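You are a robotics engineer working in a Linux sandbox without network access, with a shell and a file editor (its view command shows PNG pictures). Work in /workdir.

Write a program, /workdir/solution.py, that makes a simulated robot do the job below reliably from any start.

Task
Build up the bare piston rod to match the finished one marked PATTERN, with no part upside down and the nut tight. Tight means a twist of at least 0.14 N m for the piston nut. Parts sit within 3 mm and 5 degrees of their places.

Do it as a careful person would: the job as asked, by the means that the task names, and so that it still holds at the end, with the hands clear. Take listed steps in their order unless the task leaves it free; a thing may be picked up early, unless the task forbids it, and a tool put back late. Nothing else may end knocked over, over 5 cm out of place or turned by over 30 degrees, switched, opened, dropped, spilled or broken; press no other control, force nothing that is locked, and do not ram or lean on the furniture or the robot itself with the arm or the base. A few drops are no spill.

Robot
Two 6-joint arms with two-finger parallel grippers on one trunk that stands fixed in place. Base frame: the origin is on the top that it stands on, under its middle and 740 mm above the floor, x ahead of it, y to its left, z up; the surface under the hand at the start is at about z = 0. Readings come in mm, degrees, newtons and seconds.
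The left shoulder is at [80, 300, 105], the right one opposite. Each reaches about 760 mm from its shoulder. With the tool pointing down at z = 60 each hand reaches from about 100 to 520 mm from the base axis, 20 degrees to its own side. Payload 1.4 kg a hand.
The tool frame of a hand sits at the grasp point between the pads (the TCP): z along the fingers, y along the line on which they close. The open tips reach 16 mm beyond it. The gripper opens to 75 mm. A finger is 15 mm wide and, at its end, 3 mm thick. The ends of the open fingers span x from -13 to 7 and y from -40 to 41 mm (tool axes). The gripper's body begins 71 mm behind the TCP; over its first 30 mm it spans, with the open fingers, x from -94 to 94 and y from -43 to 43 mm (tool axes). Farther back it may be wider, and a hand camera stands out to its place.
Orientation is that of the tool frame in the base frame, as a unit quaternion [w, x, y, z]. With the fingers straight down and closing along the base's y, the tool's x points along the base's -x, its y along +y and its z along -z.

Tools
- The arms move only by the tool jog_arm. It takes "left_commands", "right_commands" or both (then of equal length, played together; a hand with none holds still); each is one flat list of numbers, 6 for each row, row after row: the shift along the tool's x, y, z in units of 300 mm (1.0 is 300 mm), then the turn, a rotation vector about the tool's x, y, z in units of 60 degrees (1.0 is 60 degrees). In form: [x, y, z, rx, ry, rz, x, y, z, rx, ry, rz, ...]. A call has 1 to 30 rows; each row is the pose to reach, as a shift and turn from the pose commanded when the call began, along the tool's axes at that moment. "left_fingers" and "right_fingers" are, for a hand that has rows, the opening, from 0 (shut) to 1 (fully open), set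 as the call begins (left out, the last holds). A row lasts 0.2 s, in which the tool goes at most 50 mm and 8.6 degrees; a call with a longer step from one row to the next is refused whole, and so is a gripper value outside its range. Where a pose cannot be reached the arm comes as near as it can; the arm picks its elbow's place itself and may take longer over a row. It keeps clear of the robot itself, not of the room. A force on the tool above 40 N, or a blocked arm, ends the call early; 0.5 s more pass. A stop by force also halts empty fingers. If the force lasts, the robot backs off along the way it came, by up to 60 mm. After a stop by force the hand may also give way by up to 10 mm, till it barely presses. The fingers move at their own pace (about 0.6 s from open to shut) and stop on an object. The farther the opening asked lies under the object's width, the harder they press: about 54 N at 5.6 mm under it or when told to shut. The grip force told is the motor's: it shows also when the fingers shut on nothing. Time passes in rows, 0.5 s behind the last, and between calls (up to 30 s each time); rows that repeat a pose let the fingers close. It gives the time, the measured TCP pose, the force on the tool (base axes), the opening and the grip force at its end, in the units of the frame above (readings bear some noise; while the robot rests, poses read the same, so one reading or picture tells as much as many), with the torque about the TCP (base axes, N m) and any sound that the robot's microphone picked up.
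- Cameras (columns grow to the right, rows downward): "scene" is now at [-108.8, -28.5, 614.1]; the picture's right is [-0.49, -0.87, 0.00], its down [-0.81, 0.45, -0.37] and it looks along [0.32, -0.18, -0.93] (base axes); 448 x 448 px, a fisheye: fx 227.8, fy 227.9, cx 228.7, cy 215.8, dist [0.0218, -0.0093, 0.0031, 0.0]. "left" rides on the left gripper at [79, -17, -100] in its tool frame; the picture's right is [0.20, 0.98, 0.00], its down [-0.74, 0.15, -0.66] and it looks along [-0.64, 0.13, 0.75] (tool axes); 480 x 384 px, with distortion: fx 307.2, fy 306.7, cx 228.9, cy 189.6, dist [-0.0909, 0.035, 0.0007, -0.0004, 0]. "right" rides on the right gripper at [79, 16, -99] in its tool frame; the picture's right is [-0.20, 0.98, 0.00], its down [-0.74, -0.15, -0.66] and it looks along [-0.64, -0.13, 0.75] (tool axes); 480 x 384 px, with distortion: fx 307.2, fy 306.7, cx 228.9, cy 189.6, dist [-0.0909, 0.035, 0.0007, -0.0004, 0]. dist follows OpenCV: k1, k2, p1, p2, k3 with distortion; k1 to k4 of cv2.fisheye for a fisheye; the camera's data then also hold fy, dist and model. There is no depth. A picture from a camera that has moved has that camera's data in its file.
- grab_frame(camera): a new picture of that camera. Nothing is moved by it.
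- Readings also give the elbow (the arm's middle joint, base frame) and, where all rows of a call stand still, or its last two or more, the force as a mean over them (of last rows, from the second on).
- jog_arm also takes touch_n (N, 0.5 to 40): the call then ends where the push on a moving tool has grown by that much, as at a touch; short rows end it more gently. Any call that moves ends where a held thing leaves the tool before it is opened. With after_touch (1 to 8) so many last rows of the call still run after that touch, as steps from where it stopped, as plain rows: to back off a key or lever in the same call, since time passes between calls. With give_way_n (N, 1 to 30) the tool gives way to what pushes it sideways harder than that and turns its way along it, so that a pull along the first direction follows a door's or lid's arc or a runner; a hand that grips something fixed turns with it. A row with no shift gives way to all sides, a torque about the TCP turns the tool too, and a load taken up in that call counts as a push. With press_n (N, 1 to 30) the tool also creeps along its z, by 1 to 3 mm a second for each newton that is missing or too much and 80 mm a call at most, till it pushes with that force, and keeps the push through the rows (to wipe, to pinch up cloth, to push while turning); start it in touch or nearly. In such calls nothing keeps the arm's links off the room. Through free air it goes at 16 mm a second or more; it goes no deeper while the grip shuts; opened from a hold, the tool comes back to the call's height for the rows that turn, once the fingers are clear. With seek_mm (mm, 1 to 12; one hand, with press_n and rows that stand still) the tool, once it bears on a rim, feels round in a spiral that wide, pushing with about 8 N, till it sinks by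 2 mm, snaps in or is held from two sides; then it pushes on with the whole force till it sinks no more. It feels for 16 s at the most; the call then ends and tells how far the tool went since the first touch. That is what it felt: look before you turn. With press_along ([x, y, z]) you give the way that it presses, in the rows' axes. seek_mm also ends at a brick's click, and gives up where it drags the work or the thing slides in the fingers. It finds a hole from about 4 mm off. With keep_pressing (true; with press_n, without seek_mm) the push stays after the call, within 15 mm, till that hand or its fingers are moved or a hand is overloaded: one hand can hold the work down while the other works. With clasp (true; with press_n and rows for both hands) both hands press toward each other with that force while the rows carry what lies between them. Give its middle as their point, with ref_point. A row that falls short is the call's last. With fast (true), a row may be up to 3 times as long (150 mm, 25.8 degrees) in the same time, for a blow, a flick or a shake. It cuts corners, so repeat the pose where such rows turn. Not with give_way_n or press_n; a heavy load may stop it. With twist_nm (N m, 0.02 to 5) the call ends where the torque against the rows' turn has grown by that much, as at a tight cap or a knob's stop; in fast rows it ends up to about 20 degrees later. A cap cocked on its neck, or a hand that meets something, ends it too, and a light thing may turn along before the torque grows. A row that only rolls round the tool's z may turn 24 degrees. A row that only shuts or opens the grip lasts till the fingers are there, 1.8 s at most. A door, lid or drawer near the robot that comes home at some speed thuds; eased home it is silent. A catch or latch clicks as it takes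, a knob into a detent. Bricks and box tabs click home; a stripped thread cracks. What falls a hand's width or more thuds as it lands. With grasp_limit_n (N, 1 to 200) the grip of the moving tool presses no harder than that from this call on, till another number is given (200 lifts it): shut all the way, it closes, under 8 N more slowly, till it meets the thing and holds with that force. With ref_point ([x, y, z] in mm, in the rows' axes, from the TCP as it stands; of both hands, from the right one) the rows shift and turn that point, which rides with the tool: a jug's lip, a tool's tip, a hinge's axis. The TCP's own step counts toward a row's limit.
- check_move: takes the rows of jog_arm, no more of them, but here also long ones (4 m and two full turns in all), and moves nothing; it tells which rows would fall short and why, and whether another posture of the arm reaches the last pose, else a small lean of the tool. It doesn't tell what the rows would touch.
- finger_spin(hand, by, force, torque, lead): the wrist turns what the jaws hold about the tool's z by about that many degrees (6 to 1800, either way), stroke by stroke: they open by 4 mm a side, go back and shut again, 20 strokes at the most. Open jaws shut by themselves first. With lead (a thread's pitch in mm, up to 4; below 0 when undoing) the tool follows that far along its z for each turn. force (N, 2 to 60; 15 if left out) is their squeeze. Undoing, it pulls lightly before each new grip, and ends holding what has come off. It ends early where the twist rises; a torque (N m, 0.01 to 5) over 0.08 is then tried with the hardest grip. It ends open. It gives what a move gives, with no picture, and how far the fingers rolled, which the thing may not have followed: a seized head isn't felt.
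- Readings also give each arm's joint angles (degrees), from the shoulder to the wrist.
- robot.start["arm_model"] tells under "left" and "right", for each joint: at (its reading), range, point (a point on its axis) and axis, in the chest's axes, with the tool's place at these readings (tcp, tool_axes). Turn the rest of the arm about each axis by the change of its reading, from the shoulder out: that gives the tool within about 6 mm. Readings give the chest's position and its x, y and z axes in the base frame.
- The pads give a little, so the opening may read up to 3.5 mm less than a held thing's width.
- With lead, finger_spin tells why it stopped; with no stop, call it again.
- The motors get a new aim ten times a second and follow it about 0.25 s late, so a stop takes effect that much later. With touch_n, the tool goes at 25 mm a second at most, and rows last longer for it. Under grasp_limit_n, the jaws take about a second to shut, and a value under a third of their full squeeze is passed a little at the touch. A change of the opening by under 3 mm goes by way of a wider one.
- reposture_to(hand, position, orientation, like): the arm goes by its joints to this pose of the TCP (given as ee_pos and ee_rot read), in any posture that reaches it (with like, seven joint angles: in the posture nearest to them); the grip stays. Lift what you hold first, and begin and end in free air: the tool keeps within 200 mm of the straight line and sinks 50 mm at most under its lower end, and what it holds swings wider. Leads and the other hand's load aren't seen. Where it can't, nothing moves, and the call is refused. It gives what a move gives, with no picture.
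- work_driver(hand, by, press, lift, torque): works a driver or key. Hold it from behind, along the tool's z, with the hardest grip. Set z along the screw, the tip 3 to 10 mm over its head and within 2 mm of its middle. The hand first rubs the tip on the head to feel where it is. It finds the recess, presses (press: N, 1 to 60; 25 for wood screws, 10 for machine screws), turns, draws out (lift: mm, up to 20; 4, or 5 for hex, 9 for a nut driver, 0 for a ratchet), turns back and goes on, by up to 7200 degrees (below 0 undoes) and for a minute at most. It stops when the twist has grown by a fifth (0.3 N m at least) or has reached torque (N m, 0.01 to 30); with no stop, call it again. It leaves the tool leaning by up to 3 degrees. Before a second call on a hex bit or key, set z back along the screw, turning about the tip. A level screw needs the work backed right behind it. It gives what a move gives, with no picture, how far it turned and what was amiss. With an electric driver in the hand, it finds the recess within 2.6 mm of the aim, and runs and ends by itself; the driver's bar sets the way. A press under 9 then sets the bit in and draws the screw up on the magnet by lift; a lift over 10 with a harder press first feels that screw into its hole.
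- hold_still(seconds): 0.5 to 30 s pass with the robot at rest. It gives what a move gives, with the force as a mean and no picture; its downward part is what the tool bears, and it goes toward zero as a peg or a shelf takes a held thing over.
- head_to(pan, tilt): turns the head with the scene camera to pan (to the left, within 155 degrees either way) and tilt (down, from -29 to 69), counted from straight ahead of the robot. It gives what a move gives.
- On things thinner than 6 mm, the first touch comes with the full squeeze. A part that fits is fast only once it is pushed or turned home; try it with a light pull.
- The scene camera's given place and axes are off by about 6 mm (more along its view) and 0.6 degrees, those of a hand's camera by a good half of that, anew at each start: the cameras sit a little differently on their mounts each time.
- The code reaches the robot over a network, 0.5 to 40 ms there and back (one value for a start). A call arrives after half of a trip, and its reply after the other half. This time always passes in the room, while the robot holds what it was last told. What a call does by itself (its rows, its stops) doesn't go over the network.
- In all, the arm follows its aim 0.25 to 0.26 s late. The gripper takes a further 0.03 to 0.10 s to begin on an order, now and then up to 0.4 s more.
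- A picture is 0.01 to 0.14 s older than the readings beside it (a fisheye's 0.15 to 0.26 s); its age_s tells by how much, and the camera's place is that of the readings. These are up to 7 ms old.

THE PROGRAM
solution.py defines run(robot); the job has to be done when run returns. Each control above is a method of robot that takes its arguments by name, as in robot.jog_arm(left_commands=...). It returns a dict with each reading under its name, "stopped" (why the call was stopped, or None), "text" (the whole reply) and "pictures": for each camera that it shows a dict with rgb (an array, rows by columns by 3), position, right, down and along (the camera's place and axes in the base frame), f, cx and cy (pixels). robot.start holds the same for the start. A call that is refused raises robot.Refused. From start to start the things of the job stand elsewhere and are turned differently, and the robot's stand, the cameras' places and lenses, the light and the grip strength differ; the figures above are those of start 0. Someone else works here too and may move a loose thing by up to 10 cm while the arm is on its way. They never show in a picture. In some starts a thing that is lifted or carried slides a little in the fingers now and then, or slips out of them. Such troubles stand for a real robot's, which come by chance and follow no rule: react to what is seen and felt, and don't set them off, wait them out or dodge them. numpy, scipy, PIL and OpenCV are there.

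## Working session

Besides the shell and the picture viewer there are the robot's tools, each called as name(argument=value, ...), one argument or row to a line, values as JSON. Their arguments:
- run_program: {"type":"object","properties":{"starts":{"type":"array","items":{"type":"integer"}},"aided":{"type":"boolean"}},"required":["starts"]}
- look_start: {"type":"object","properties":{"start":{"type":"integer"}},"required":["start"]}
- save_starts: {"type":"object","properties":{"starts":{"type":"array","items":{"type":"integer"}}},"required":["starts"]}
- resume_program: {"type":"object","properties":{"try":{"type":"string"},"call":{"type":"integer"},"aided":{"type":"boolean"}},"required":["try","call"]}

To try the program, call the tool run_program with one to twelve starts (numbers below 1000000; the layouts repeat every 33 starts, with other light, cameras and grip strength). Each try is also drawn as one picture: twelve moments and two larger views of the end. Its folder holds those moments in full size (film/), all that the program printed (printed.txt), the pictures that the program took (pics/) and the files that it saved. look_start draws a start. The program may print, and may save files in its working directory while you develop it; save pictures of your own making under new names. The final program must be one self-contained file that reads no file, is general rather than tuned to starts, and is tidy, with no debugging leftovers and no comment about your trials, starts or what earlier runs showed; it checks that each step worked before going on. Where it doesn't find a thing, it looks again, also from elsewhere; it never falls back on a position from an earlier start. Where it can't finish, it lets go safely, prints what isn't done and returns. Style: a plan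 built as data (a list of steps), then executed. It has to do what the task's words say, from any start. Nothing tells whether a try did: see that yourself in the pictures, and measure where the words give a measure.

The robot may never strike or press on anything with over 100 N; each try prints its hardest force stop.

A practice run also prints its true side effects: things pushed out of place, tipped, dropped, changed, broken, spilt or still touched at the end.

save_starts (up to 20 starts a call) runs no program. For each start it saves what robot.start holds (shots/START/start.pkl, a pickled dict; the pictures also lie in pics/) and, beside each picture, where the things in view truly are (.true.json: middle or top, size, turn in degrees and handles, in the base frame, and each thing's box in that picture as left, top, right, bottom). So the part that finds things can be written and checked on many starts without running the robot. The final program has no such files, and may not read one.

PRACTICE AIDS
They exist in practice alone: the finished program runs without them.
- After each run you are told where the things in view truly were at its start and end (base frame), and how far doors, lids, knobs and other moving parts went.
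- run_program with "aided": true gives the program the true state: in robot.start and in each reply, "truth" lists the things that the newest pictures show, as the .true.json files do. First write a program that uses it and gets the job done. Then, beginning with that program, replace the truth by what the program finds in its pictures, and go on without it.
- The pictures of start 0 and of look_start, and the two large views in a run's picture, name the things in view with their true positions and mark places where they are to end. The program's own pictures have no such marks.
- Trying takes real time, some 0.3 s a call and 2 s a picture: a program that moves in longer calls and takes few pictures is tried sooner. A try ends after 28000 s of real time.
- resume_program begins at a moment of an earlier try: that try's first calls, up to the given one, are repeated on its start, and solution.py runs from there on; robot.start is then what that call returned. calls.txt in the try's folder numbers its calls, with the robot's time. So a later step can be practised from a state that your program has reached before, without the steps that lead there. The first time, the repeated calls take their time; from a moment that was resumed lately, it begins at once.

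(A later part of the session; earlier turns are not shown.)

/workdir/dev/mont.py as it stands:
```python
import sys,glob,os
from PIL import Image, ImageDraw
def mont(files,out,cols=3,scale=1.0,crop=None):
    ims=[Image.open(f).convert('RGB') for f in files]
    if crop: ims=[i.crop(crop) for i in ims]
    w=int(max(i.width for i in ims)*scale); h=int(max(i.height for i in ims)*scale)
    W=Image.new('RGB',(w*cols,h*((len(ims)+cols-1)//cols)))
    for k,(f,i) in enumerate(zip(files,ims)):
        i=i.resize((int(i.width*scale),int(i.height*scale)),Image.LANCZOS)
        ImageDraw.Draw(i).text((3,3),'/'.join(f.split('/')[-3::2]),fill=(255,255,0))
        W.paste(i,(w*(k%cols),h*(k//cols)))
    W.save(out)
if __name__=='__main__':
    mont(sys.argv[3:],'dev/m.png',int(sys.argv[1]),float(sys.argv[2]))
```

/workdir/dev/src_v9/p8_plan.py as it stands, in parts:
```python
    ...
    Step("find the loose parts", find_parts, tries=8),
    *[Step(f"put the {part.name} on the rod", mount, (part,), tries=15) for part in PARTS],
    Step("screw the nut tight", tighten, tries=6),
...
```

View /workdir/dev/m.png

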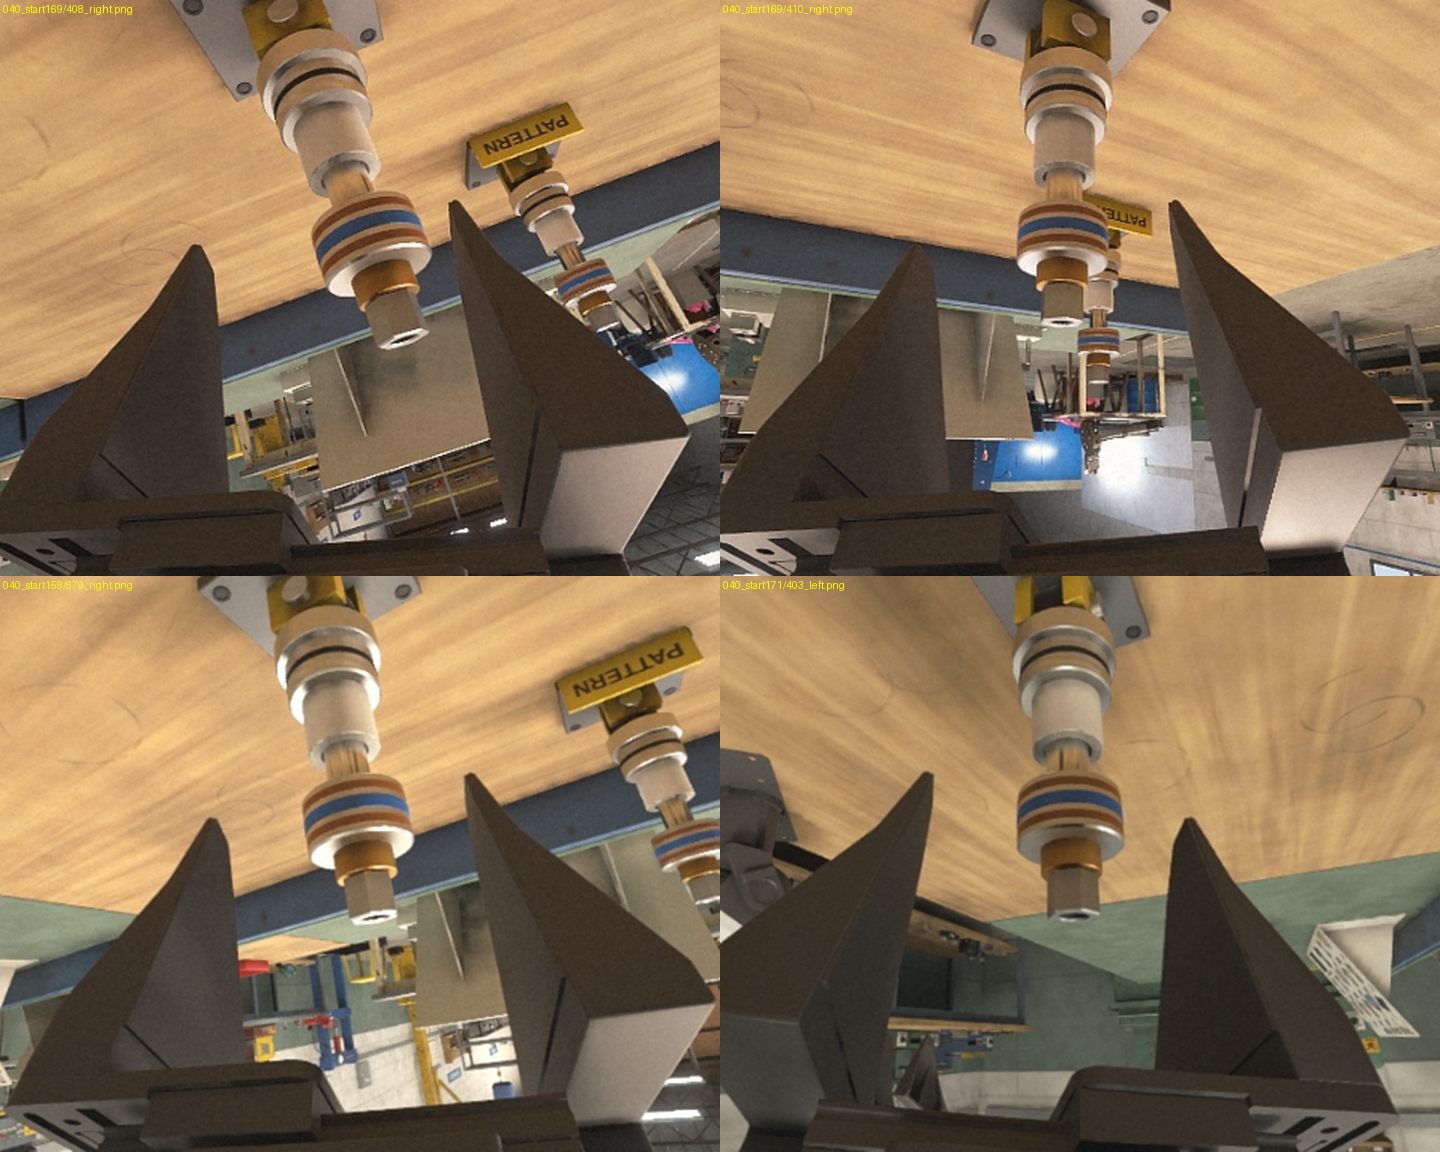

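View /workdir/runs/040_start159/film.png

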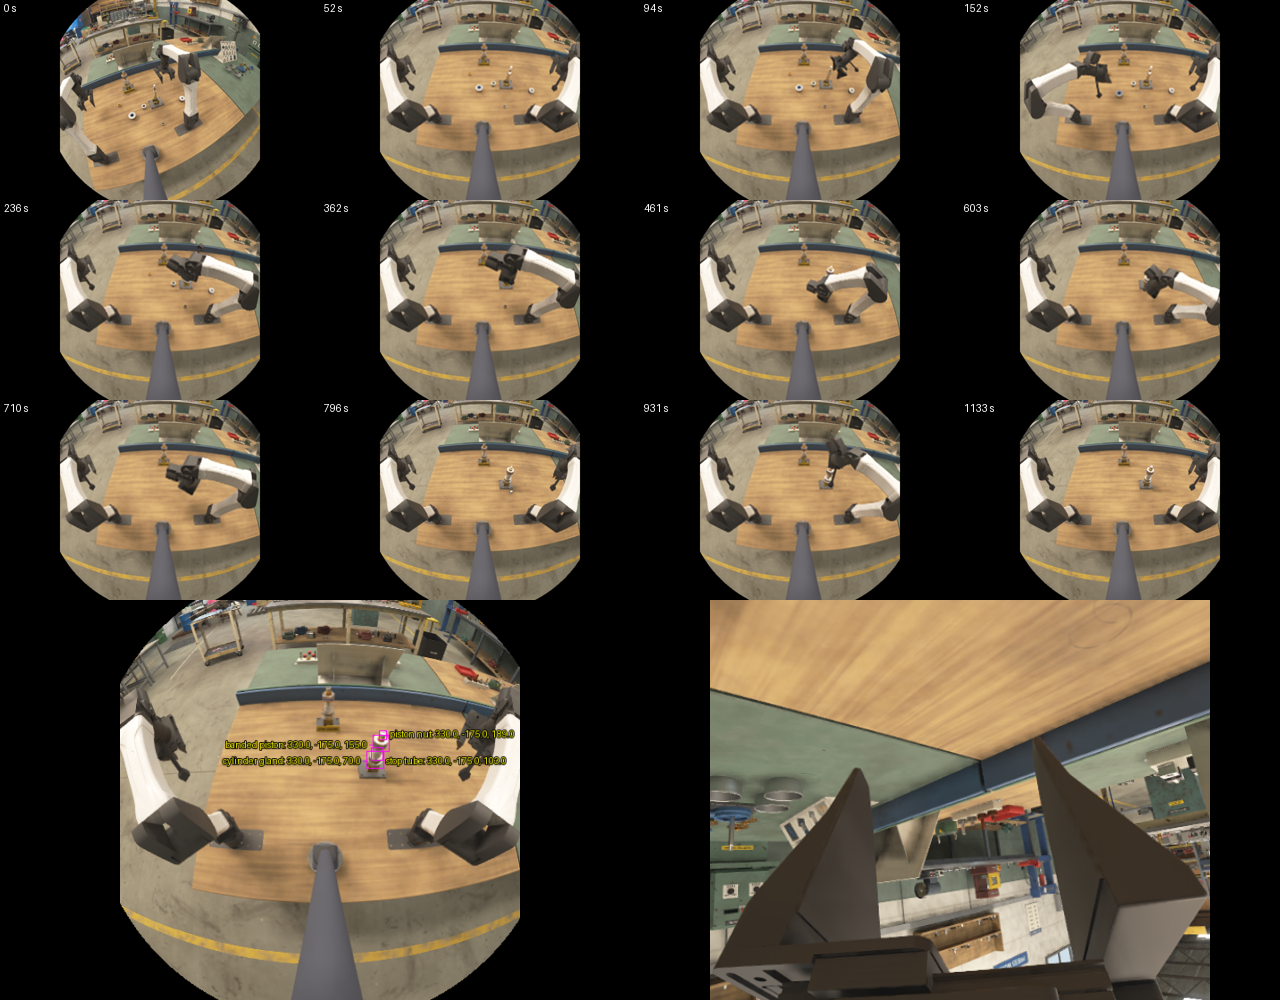

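```bash
cd /workdir/runs/040_start159/pics; cd /workdir; python dev/mont.py 5 0.62 $(for n in 314 316 318 323 330 332 334 337 341 348 350 353 355 359 364 369 374 378 383 385 392 397 400 405 412 416 423 428 431 433; do echo runs/040_start159/pics/${n}_right.png; done)
```

```text
(no output)
```

View /workdir/dev/m.png

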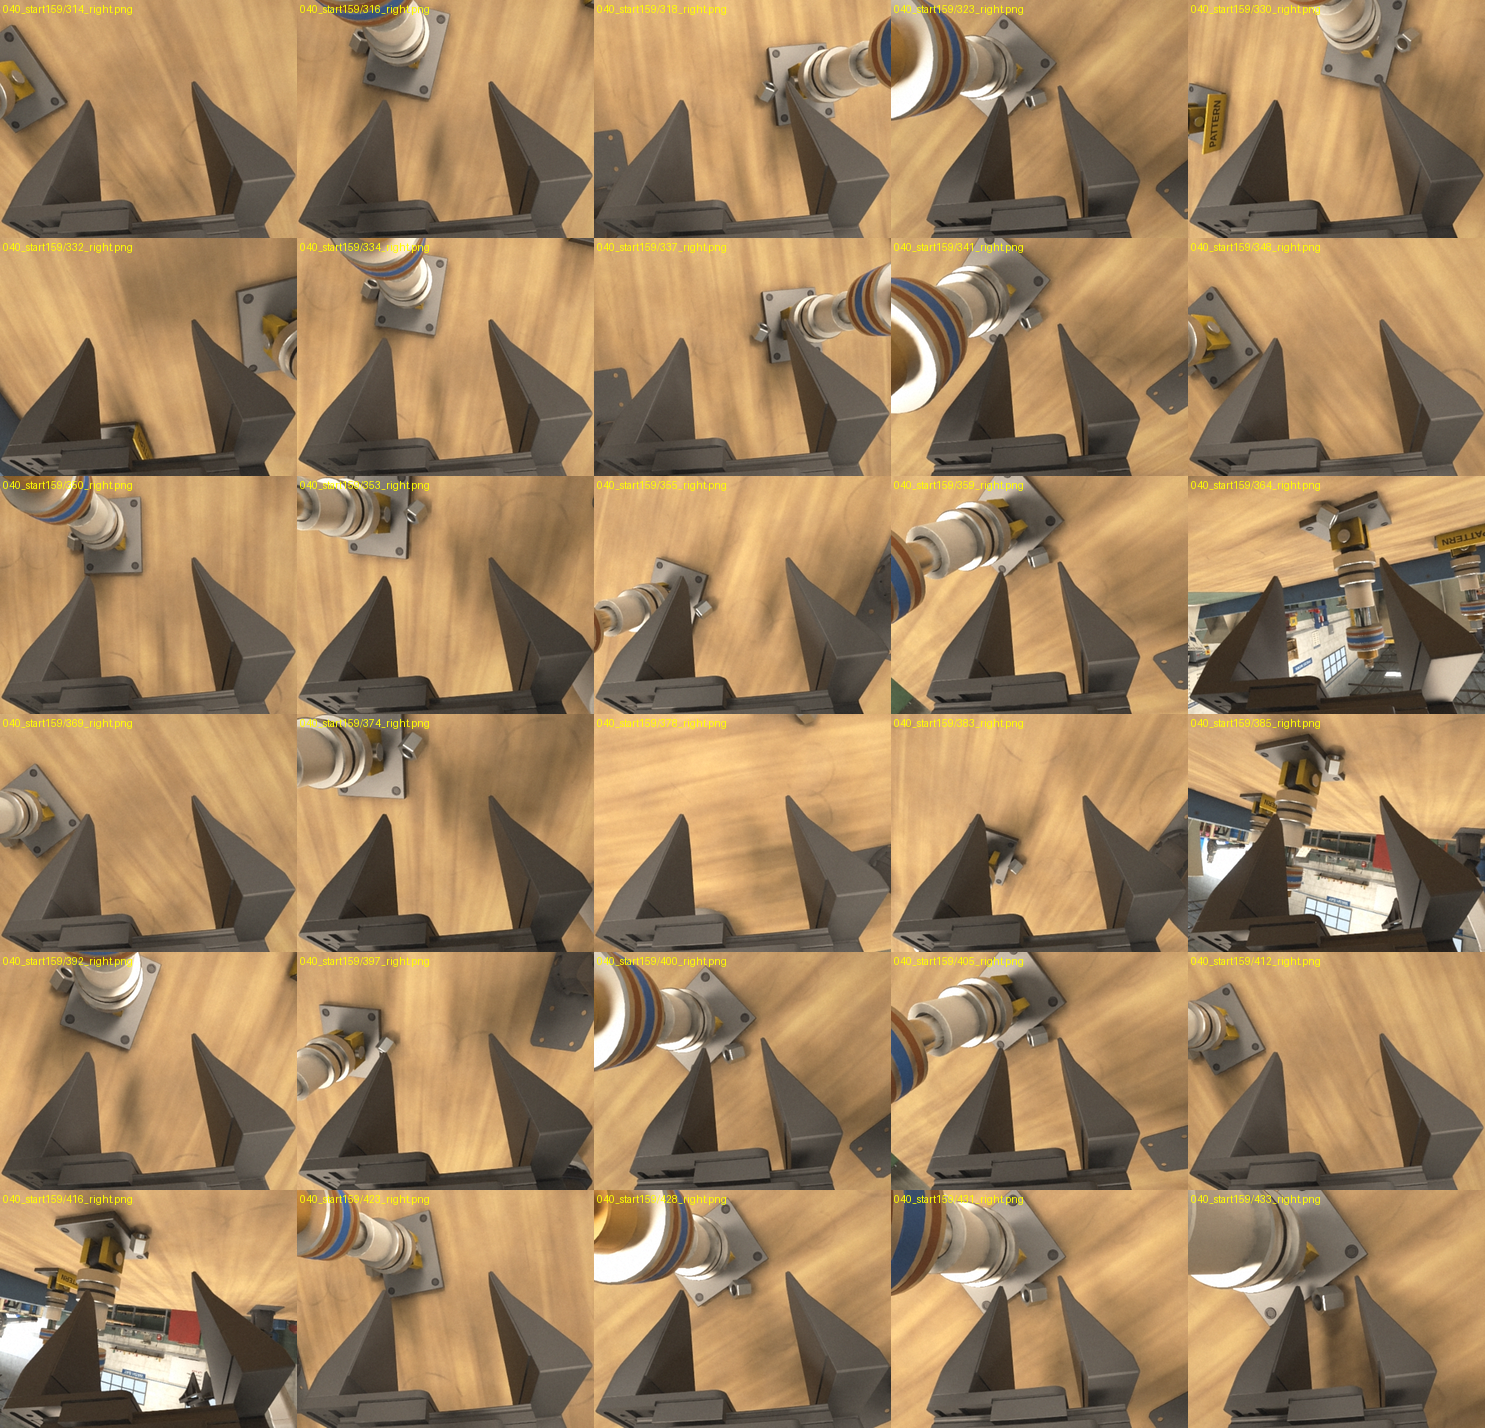

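```bash
cd /workdir; sed -i 's/mount, (part,), tries=15)/mount, (part,), tries=24)/' src/p8_plan.py; python dev/final.py; python dev/lint.py | head -1; cp solution.py dev/final_v6.py; diff dev/final_v5.py dev/final_v6.py; grep -n "#" solution.py | grep -v -- "-----"; grep -n -i "debug\|truth\|open(\|pickle\|import " solution.py; tail -62 solution.py; for r in 036_start132 036_start33; do grep "twist" runs/$r/debug.txt | tail -3; done
```

```text
1921 lines; longest 130
unused def run
1887c1887
<     *[Step(f"put the {part.name} on the rod", mount, (part,), tries=15) for part in PARTS],
---
>     *[Step(f"put the {part.name} on the rod", mount, (part,), tries=24) for part in PARTS],
335:    quality: float = 0.0                # share of the visible outline that lies on an edge
336:    seen: float = 0.0                   # share of the outline that lies in the pictures
337:    support: float = 0.0                # outline points on an edge, less a share of those that are not
338:    covariance: np.ndarray = None       # of the pose, in the shape's own frame
865:        least = np.minimum(least, (BASE_AHEAD - q[..., 0]).clip(4.5))   # reaching backward is a last choice
874:        as_read, sizes = arm_balls(self.sign, q - self.offsets, gap)    # the robot keeps off its body by its readings
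1283:TAKERS_GRIP = (-50, (12, 3))            # pitch and pinch with which the gland is taken over
1285:ROLLS = np.array([0.0, -16.0, 16.0])    # of the jaws, about a part that lies on its side
1330:    pitch: float                # from the part's axis; from upright where the jaws close on its faces
1333:    tips: float = 1.5           # their least height over the table
1334:    margin: float = 3.0         # the least room around the hand
1335:    righting: float = 0.0       # by which the hand pitches on its way up, where the wrist would meet its stop
1336:    skew: float = 0.0           # by which the shutting jaws turn a lying part
1600:NUT_RESTS = 199.0       # height of the nut's middle before its thread takes
1602:LIGHT_GRIP = 12.0       # N; lets a part on the rod align itself instead of wedging
1603:TIGHT = 0.4             # N m as read; well over the 0.14 asked, since the joints' friction shows in it
7:import itertools
8:from dataclasses import dataclass, replace
10:import cv2
11:import numpy as np
12:from scipy.optimize import least_squares
13:from scipy.sparse.csgraph import dijkstra
14:from scipy.spatial import ConvexHull
15:from scipy.spatial.transform import Rotation
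    for arm in rig.arms.values():
        arm.park()


def recover(rig):
    """After a setback: see what the hands still hold and get them into free air."""
    rig.call("hold_still", seconds=1.5)
    for arm in rig.arms.values():
        if arm.part is not None and arm.lost_grip:
            rig.room.last_seen[arm.part], arm.part = arm.pose[:3, 3], None
        if arm.reading("grasp_force") > 5:
            arm.set_fingers(0 if arm.part else min(arm.gap + 14, FULL_OPENING))
        arm.withdraw()


@dataclass
class Step:
    name: str
    action: callable
    arguments: tuple = ()
    tries: int = 4


PLAN = [
    Step("find the rod and the PATTERN", find_the_stands),
    *[Step(f"calibrate the {side} arm", calibrate, (side,)) for side in SIDES],
    Step("read the PATTERN", read_pattern),
    Step("find the loose parts", find_parts, tries=8),
    *[Step(f"put the {part.name} on the rod", mount, (part,), tries=24) for part in PARTS],
    Step("screw the nut tight", tighten, tries=6),
    Step("compare the rod with the PATTERN", check_rod),
    Step("clear the hands", clear_hands),
]


def carry_out(rig, step):
    """Try a step till it works; a vain search of the whole table counts as five tries."""
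    used = 0
    while used < step.tries:
        try:
            if used and rig.room:
                recover(rig)
            step.action(rig, *step.arguments)
            for arm in rig.arms.values():
                arm.shunned = []
            return True
        except (Trouble, ValueError) as trouble:
            print(f"{step.name}: {trouble}")
            used += 5 if isinstance(trouble, Lost) else 1
    return False


def run(robot):
    rig = Rig(robot)
    for index, step in enumerate(PLAN):
        if not carry_out(rig, step):
            print("Not done: " + "; ".join(left.name for left in PLAN[index:-1]))
            if rig.room:
                carry_out(rig, Step("get free", recover))
                carry_out(rig, PLAN[-1])
            return
    print("Done.")
[464]    twist 0.23 0.0
[465]    twist 0.49 0.0
[466]    twist 0.45 0.0
[427]    twist 0.31 0.0
[428]    twist 0.43 0.0
[429]    twist 0.43 0.1
```

run_program(
  starts=[172,173,174,175,176,177,181,183,184,186,188,189],
)

```text
start 172: the program ran to its end; ended at 615 s after 358 calls; force stops 0; side effects: none; picture: runs/041_start172/film.png
truly, at the start (base frame, mm): cylinder gland middle [273.0, 181.0, 18.0], turned -69.0 degrees; stop tube middle [287.0, -209.0, 15.0], turned 2.0 degrees; banded piston middle [315.0, -29.0, 13.0], turned 149.0 degrees; cushion ring middle [276.0, 54.0, 6.0], turned -119.0 degrees
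truly, at the end (base frame, mm): cylinder gland middle [380.0, 75.0, 70.0], turned -30.0 degrees; stop tube middle [381.0, 75.0, 103.0], turned 33.0 degrees; banded piston middle [380.0, 75.0, 155.0], turned 26.0 degrees; cushion ring middle [380.0, 75.0, 174.0], turned 127.0 degrees; piston nut middle [380.0, 75.0, 189.0], turned 140.0 degrees
put the nut on the rod: the left hand fell short by 209 mm
Done.

start 173: the program ran to its end; ended at 666 s after 458 calls; force stops 0; side effects: none; picture: runs/041_start173/film.png
truly, at the start (base frame, mm): cylinder gland middle [233.0, 138.0, 18.0], turned -86.0 degrees; stop tube middle [432.0, -199.0, 15.0], turned 73.0 degrees; banded piston middle [462.0, -81.0, 13.0], turned -6.0 degrees; cushion ring middle [369.0, -138.0, 6.0], turned 98.0 degrees; piston nut middle [234.0, -143.0, 9.0], turned 52.0 degrees
truly, at the end (base frame, mm): cylinder gland middle [380.0, -25.0, 70.0], turned -83.0 degrees; stop tube middle [380.0, -25.0, 103.0], turned 103.0 degrees; banded piston middle [380.0, -25.0, 155.0], turned -16.0 degrees; cushion ring middle [380.0, -25.0, 174.0], turned 87.0 degrees; piston nut middle [380.0, -25.0, 189.0], turned 164.0 degrees
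put the stop tube on the rod: the stop tube is not where it was
Done.

start 174: the program ran to its end; ended at 642 s after 434 calls; force stops 0; side effects: none; picture: runs/041_start174/film.png
truly, at the start (base frame, mm): cylinder gland middle [216.0, 184.0, 18.0], turned -75.0 degrees; stop tube middle [239.0, 49.0, 15.0], turned 76.0 degrees; banded piston middle [465.0, 107.0, 13.0], turned 121.0 degrees; cushion ring middle [370.0, 140.0, 6.0], turned 84.0 degrees; piston nut middle [264.0, -54.0, 9.0], turned 36.0 degrees
truly, at the end (base frame, mm): cylinder gland middle [330.0, 25.0, 70.0], turned -53.0 degrees; stop tube middle [330.0, 25.0, 103.0], turned 58.0 degrees; banded piston middle [330.0, 25.0, 155.0], turned 126.0 degrees; cushion ring middle [330.0, 25.0, 174.0], turned 89.0 degrees; piston nut middle [330.0, 25.0, 189.0], turned -122.0 degrees
Done.

start 175: the program ran to its end; ended at 714 s after 449 calls; force stops 0; side effects: none; picture: runs/041_start175/film.png
truly, at the start (base frame, mm): cylinder gland middle [208.0, 236.0, 18.0], turned -91.0 degrees; stop tube middle [305.0, -202.0, 15.0], turned 8.0 degrees; banded piston middle [260.0, 156.0, 13.0], turned 109.0 degrees; cushion ring middle [342.0, 151.0, 6.0], turned 99.0 degrees; piston nut middle [258.0, -85.0, 9.0], turned -16.0 degrees
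truly, at the end (base frame, mm): cylinder gland middle [280.0, 25.0, 70.0], turned 83.0 degrees; stop tube middle [280.0, 25.0, 103.0], turned -102.0 degrees; banded piston middle [280.0, 25.0, 155.0], turned 107.0 degrees; cushion ring middle [280.0, 25.0, 174.0], turned 103.0 degrees; piston nut middle [280.0, 25.0, 189.0], turned -14.0 degrees
put the nut on the rod: the right arm was stopped on its way: stopped in row 4 (right hand): the held thing left the tool; the commanded pose is now the measured one
Done.

start 176: the program ran to its end; ended at 668 s after 440 calls; force stops 0; side effects: none; picture: runs/041_start176/film.png
truly, at the start (base frame, mm): cylinder gland middle [410.0, 114.0, 18.0], turned -95.0 degrees; stop tube middle [224.0, -204.0, 15.0], turned -144.0 degrees; banded piston middle [149.0, -78.0, 13.0], turned -56.0 degrees; cushion ring middle [449.0, -36.0, 6.0], turned -12.0 degrees; piston nut middle [436.0, -300.0, 9.0], turned 14.0 degrees
truly, at the end (base frame, mm): cylinder gland middle [330.0, -75.0, 70.0], turned 122.0 degrees; stop tube middle [330.0, -75.0, 103.0], turned -156.0 degrees; banded piston middle [330.0, -75.0, 155.0], turned -92.0 degrees; cushion ring middle [330.0, -75.0, 174.0], turned -13.0 degrees; piston nut middle [330.0, -75.0, 189.0], turned 154.0 degrees
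put the cushion ring on the rod: the cushion ring is not where it was
put the cushion ring on the rod: the cushion ring is not where it was
Done.

start 177: the program ran to its end; ended at 803 s after 495 calls; force stops 0; side effects: none; picture: runs/041_start177/film.png
truly, at the start (base frame, mm): cylinder gland middle [297.0, 157.0, 18.0], turned -59.0 degrees; stop tube middle [259.0, -207.0, 15.0], turned -66.0 degrees; banded piston middle [514.0, 194.0, 13.0], turned 51.0 degrees; cushion ring middle [367.0, -46.0, 6.0], turned -21.0 degrees
truly, at the end (base frame, mm): cylinder gland middle [380.0, 75.0, 70.0], turned 12.0 degrees; stop tube middle [380.0, 75.0, 103.0], turned 84.0 degrees; banded piston middle [380.0, 75.0, 155.0], turned 1.0 degrees; cushion ring middle [380.0, 75.0, 174.0], turned -29.0 degrees; piston nut middle [380.0, 75.0, 189.0], turned -39.0 degrees
put the piston on the rod: the left arm was stopped on its way: stopped in row 30 (left hand): the held thing left the tool; the commanded pose is now the measured one
put the piston on the rod: the left arm was stopped: stopped in row 11 (left hand): the held thing left the tool; the commanded pose is now the measured one
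Done.

start 181: the program ran to its end; ended at 777 s after 478 calls; force stops 0; side effects: none; picture: runs/041_start181/film.png
truly, at the start (base frame, mm): 
truly, at the end (base frame, mm): cylinder gland middle [230.0, -75.0, 70.0], turned -32.0 degrees; stop tube middle [230.0, -75.0, 103.0], turned 126.0 degrees; banded piston middle [230.0, -75.0, 155.0], turned 89.0 degrees; cushion ring middle [230.0, -75.0, 174.0], turned -151.0 degrees; piston nut middle [230.0, -75.0, 189.0], turned -41.0 degrees
put the gland on the rod: the right arm was stopped on its way: stopped in row 12 (right hand): the held thing left the tool; the commanded pose is now the measured one
put the nut on the rod: the right arm was stopped on its way: stopped in row 11 (right hand): the held thing left the tool; the commanded pose is now the measured one
Done.

start 183: the program ran to its end; ended at 754 s after 456 calls; force stops 0; side effects: none; picture: runs/041_start183/film.png
truly, at the start (base frame, mm): cylinder gland middle [246.0, 2.0, 18.0], turned -92.0 degrees; stop tube middle [158.0, -523.0, 15.0], turned -110.0 degrees; banded piston middle [143.0, -128.0, 13.0], turned -169.0 degrees; cushion ring middle [360.0, -100.0, 6.0], turned -148.0 degrees
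truly, at the end (base frame, mm): cylinder gland middle [280.0, -175.0, 70.0], turned -146.0 degrees; stop tube middle [280.0, -175.0, 103.0], turned 10.0 degrees; banded piston middle [280.0, -175.0, 155.0], turned -134.0 degrees; cushion ring middle [280.0, -175.0, 174.0], turned 175.0 degrees; piston nut middle [280.0, -175.0, 189.0], turned -67.0 degrees
Done.

start 184: the program ran to its end; ended at 689 s after 424 calls; force stops 0; side effects: none; picture: runs/041_start184/film.png
truly, at the start (base frame, mm): cylinder gland middle [291.0, 24.0, 18.0], turned -97.0 degrees; stop tube middle [429.0, -157.0, 15.0], turned 64.0 degrees; banded piston middle [359.0, -482.0, 13.0], turned -132.0 degrees; cushion ring middle [172.0, -47.0, 6.0], turned 21.0 degrees; piston nut middle [265.0, -273.0, 9.0], turned -33.0 degrees
truly, at the end (base frame, mm): cylinder gland middle [280.0, -175.0, 70.0], turned 106.0 degrees; stop tube middle [280.0, -175.0, 103.0], turned -50.0 degrees; banded piston middle [280.0, -175.0, 155.0], turned -59.0 degrees; cushion ring middle [280.0, -175.0, 174.0], turned -105.0 degrees; piston nut middle [280.0, -175.0, 189.0], turned -130.0 degrees
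Done.

start 186: the program ran to its end; ended at 688 s after 432 calls; force stops 0; side effects: none; picture: runs/041_start186/film.png
truly, at the start (base frame, mm): cylinder gland middle [142.0, 9.0, 18.0], turned -123.0 degrees; stop tube middle [332.0, -28.0, 15.0], turned 56.0 degrees; banded piston middle [219.0, -473.0, 13.0], turned 18.0 degrees; cushion ring middle [343.0, -202.0, 6.0], turned -149.0 degrees; piston nut middle [167.0, -106.0, 9.0], turned -69.0 degrees
truly, at the end (base frame, mm): cylinder gland middle [280.0, -125.0, 70.0], turned 67.0 degrees; stop tube middle [280.0, -125.0, 103.0], turned 79.0 degrees; banded piston middle [280.0, -125.0, 155.0], turned 135.0 degrees; piston nut middle [280.0, -125.0, 189.0], turned -67.0 degrees
Done.

start 188: the program ran to its end; ended at 652 s after 355 calls; force stops 0; side effects: none; picture: runs/041_start188/film.png
truly, at the start (base frame, mm): cylinder gland middle [121.0, 166.0, 18.0], turned -18.0 degrees; stop tube middle [285.0, 139.0, 15.0], turned 26.0 degrees; banded piston middle [392.0, 68.0, 13.0], turned -23.0 degrees; cushion ring middle [197.0, -53.0, 6.0], turned -12.0 degrees; piston nut middle [418.0, -275.0, 9.0], turned -169.0 degrees
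truly, at the end (base frame, mm): cylinder gland middle [287.0, 39.0, 70.0], turned -2.0 degrees; stop tube middle [287.0, 39.0, 103.0], turned 5.0 degrees; banded piston middle [287.0, 39.0, 155.0], turned 81.0 degrees; cushion ring middle [286.0, 39.0, 174.0], turned -31.0 degrees; piston nut middle [286.0, 39.0, 189.0], turned -3.0 degrees
put the gland on the rod: the gland is not where it was
put the gland on the rod: the gland is not where it was
Done.

start 189: the program ran to its end; ended at 601 s after 348 calls; force stops 0; side effects: none; picture: runs/041_start189/film.png
truly, at the start (base frame, mm): cylinder gland middle [190.0, 172.0, 18.0], turned -63.0 degrees; stop tube middle [178.0, -86.0, 15.0], turned 106.0 degrees; banded piston middle [374.0, -29.0, 13.0], turned -18.0 degrees; cushion ring middle [227.0, 84.0, 6.0], turned -21.0 degrees; piston nut middle [77.0, 63.0, 9.0], turned -159.0 degrees
truly, at the end (base frame, mm): cylinder gland middle [280.0, 25.0, 70.0], turned 106.0 degrees; stop tube middle [280.0, 25.0, 103.0], turned 98.0 degrees; banded piston middle [280.0, 25.0, 155.0], turned -127.0 degrees; piston nut middle [280.0, 25.0, 189.0], turned 116.0 degrees
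put the gland on the rod: the gland is not where it was
put the gland on the rod: the gland is not where it was
Done.
```

```bash
cd /workdir; md5sum solution.py dev/final_v6.py runs/041_start172/solution.py; python dev/mont.py 4 0.85 $(for d in runs/041_start*; do ls $d/pics/*.png | tail -1; done); grep -l "left the tool\|left the fingers" runs/041_*/printed.txt; cat runs/041_*/printed.txt | grep -c "left the tool\|left the fingers"; ls runs/041_start172/pics | grep png | tail -16 | tr '\n' ' '
```

```text
84c82afdab344ccf8a3bb0d9ed550923  solution.py
84c82afdab344ccf8a3bb0d9ed550923  dev/final_v6.py
84c82afdab344ccf8a3bb0d9ed550923  runs/041_start172/solution.py
runs/041_start175/printed.txt
runs/041_start177/printed.txt
runs/041_start181/printed.txt
5
223_left.png 236_left.png 239_left.png 242_left.png 248_left.png 251_left.png 258_left.png 261_left.png 266_left.png 271_left.png 273_left.png 276_left.png 279_left.png 396_left.png 398_left.png 400_left.png 
```

View /workdir/dev/m.png

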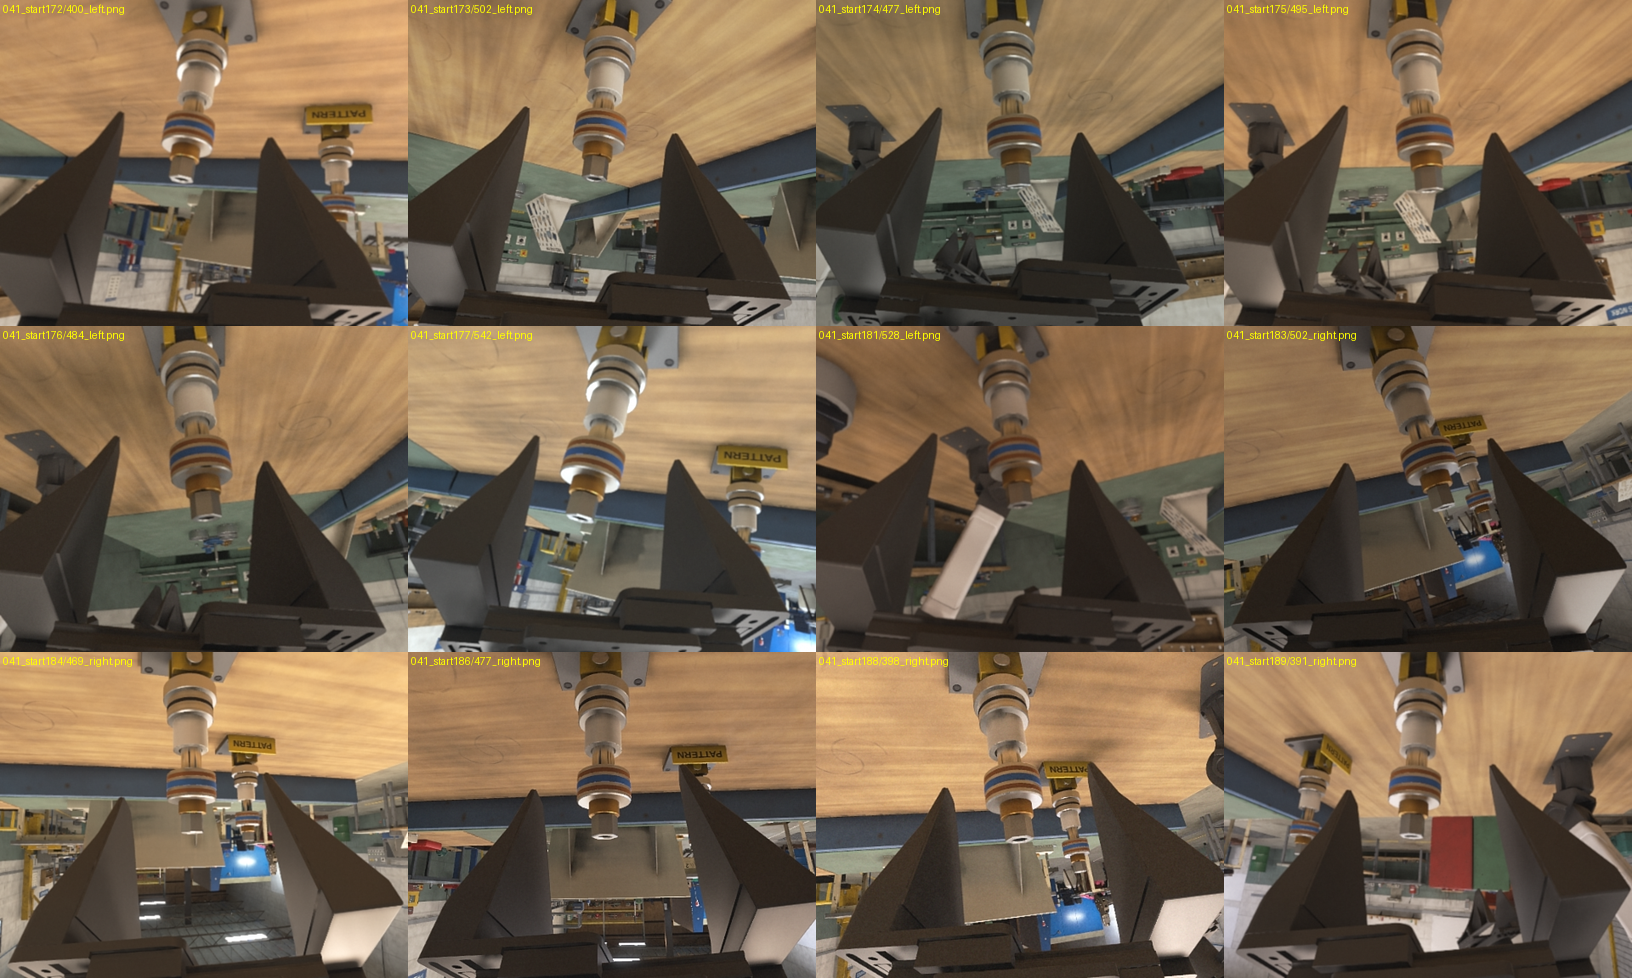

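View /workdir/runs/041_start172/film.png

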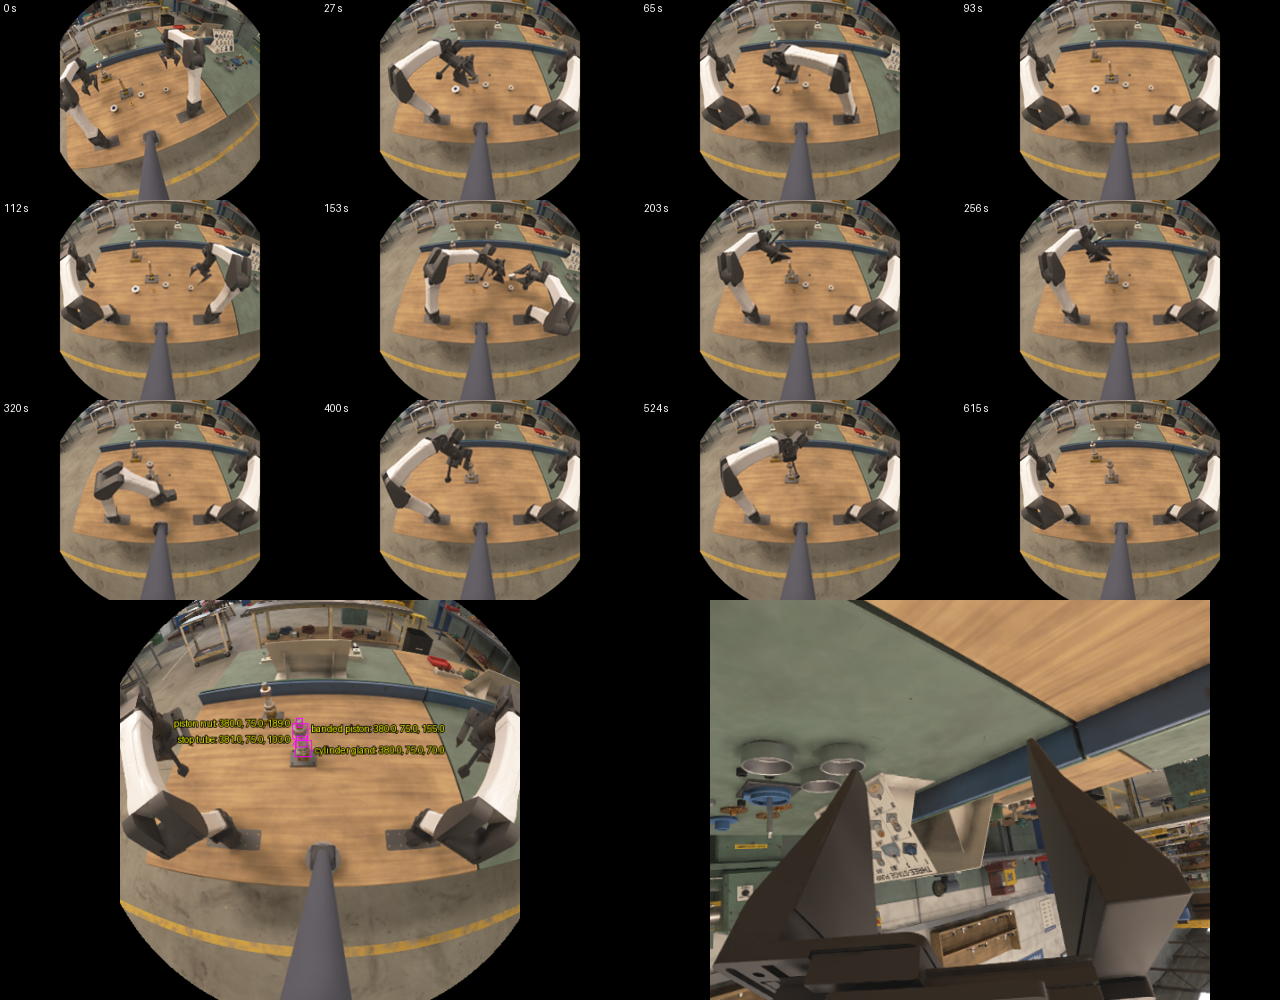

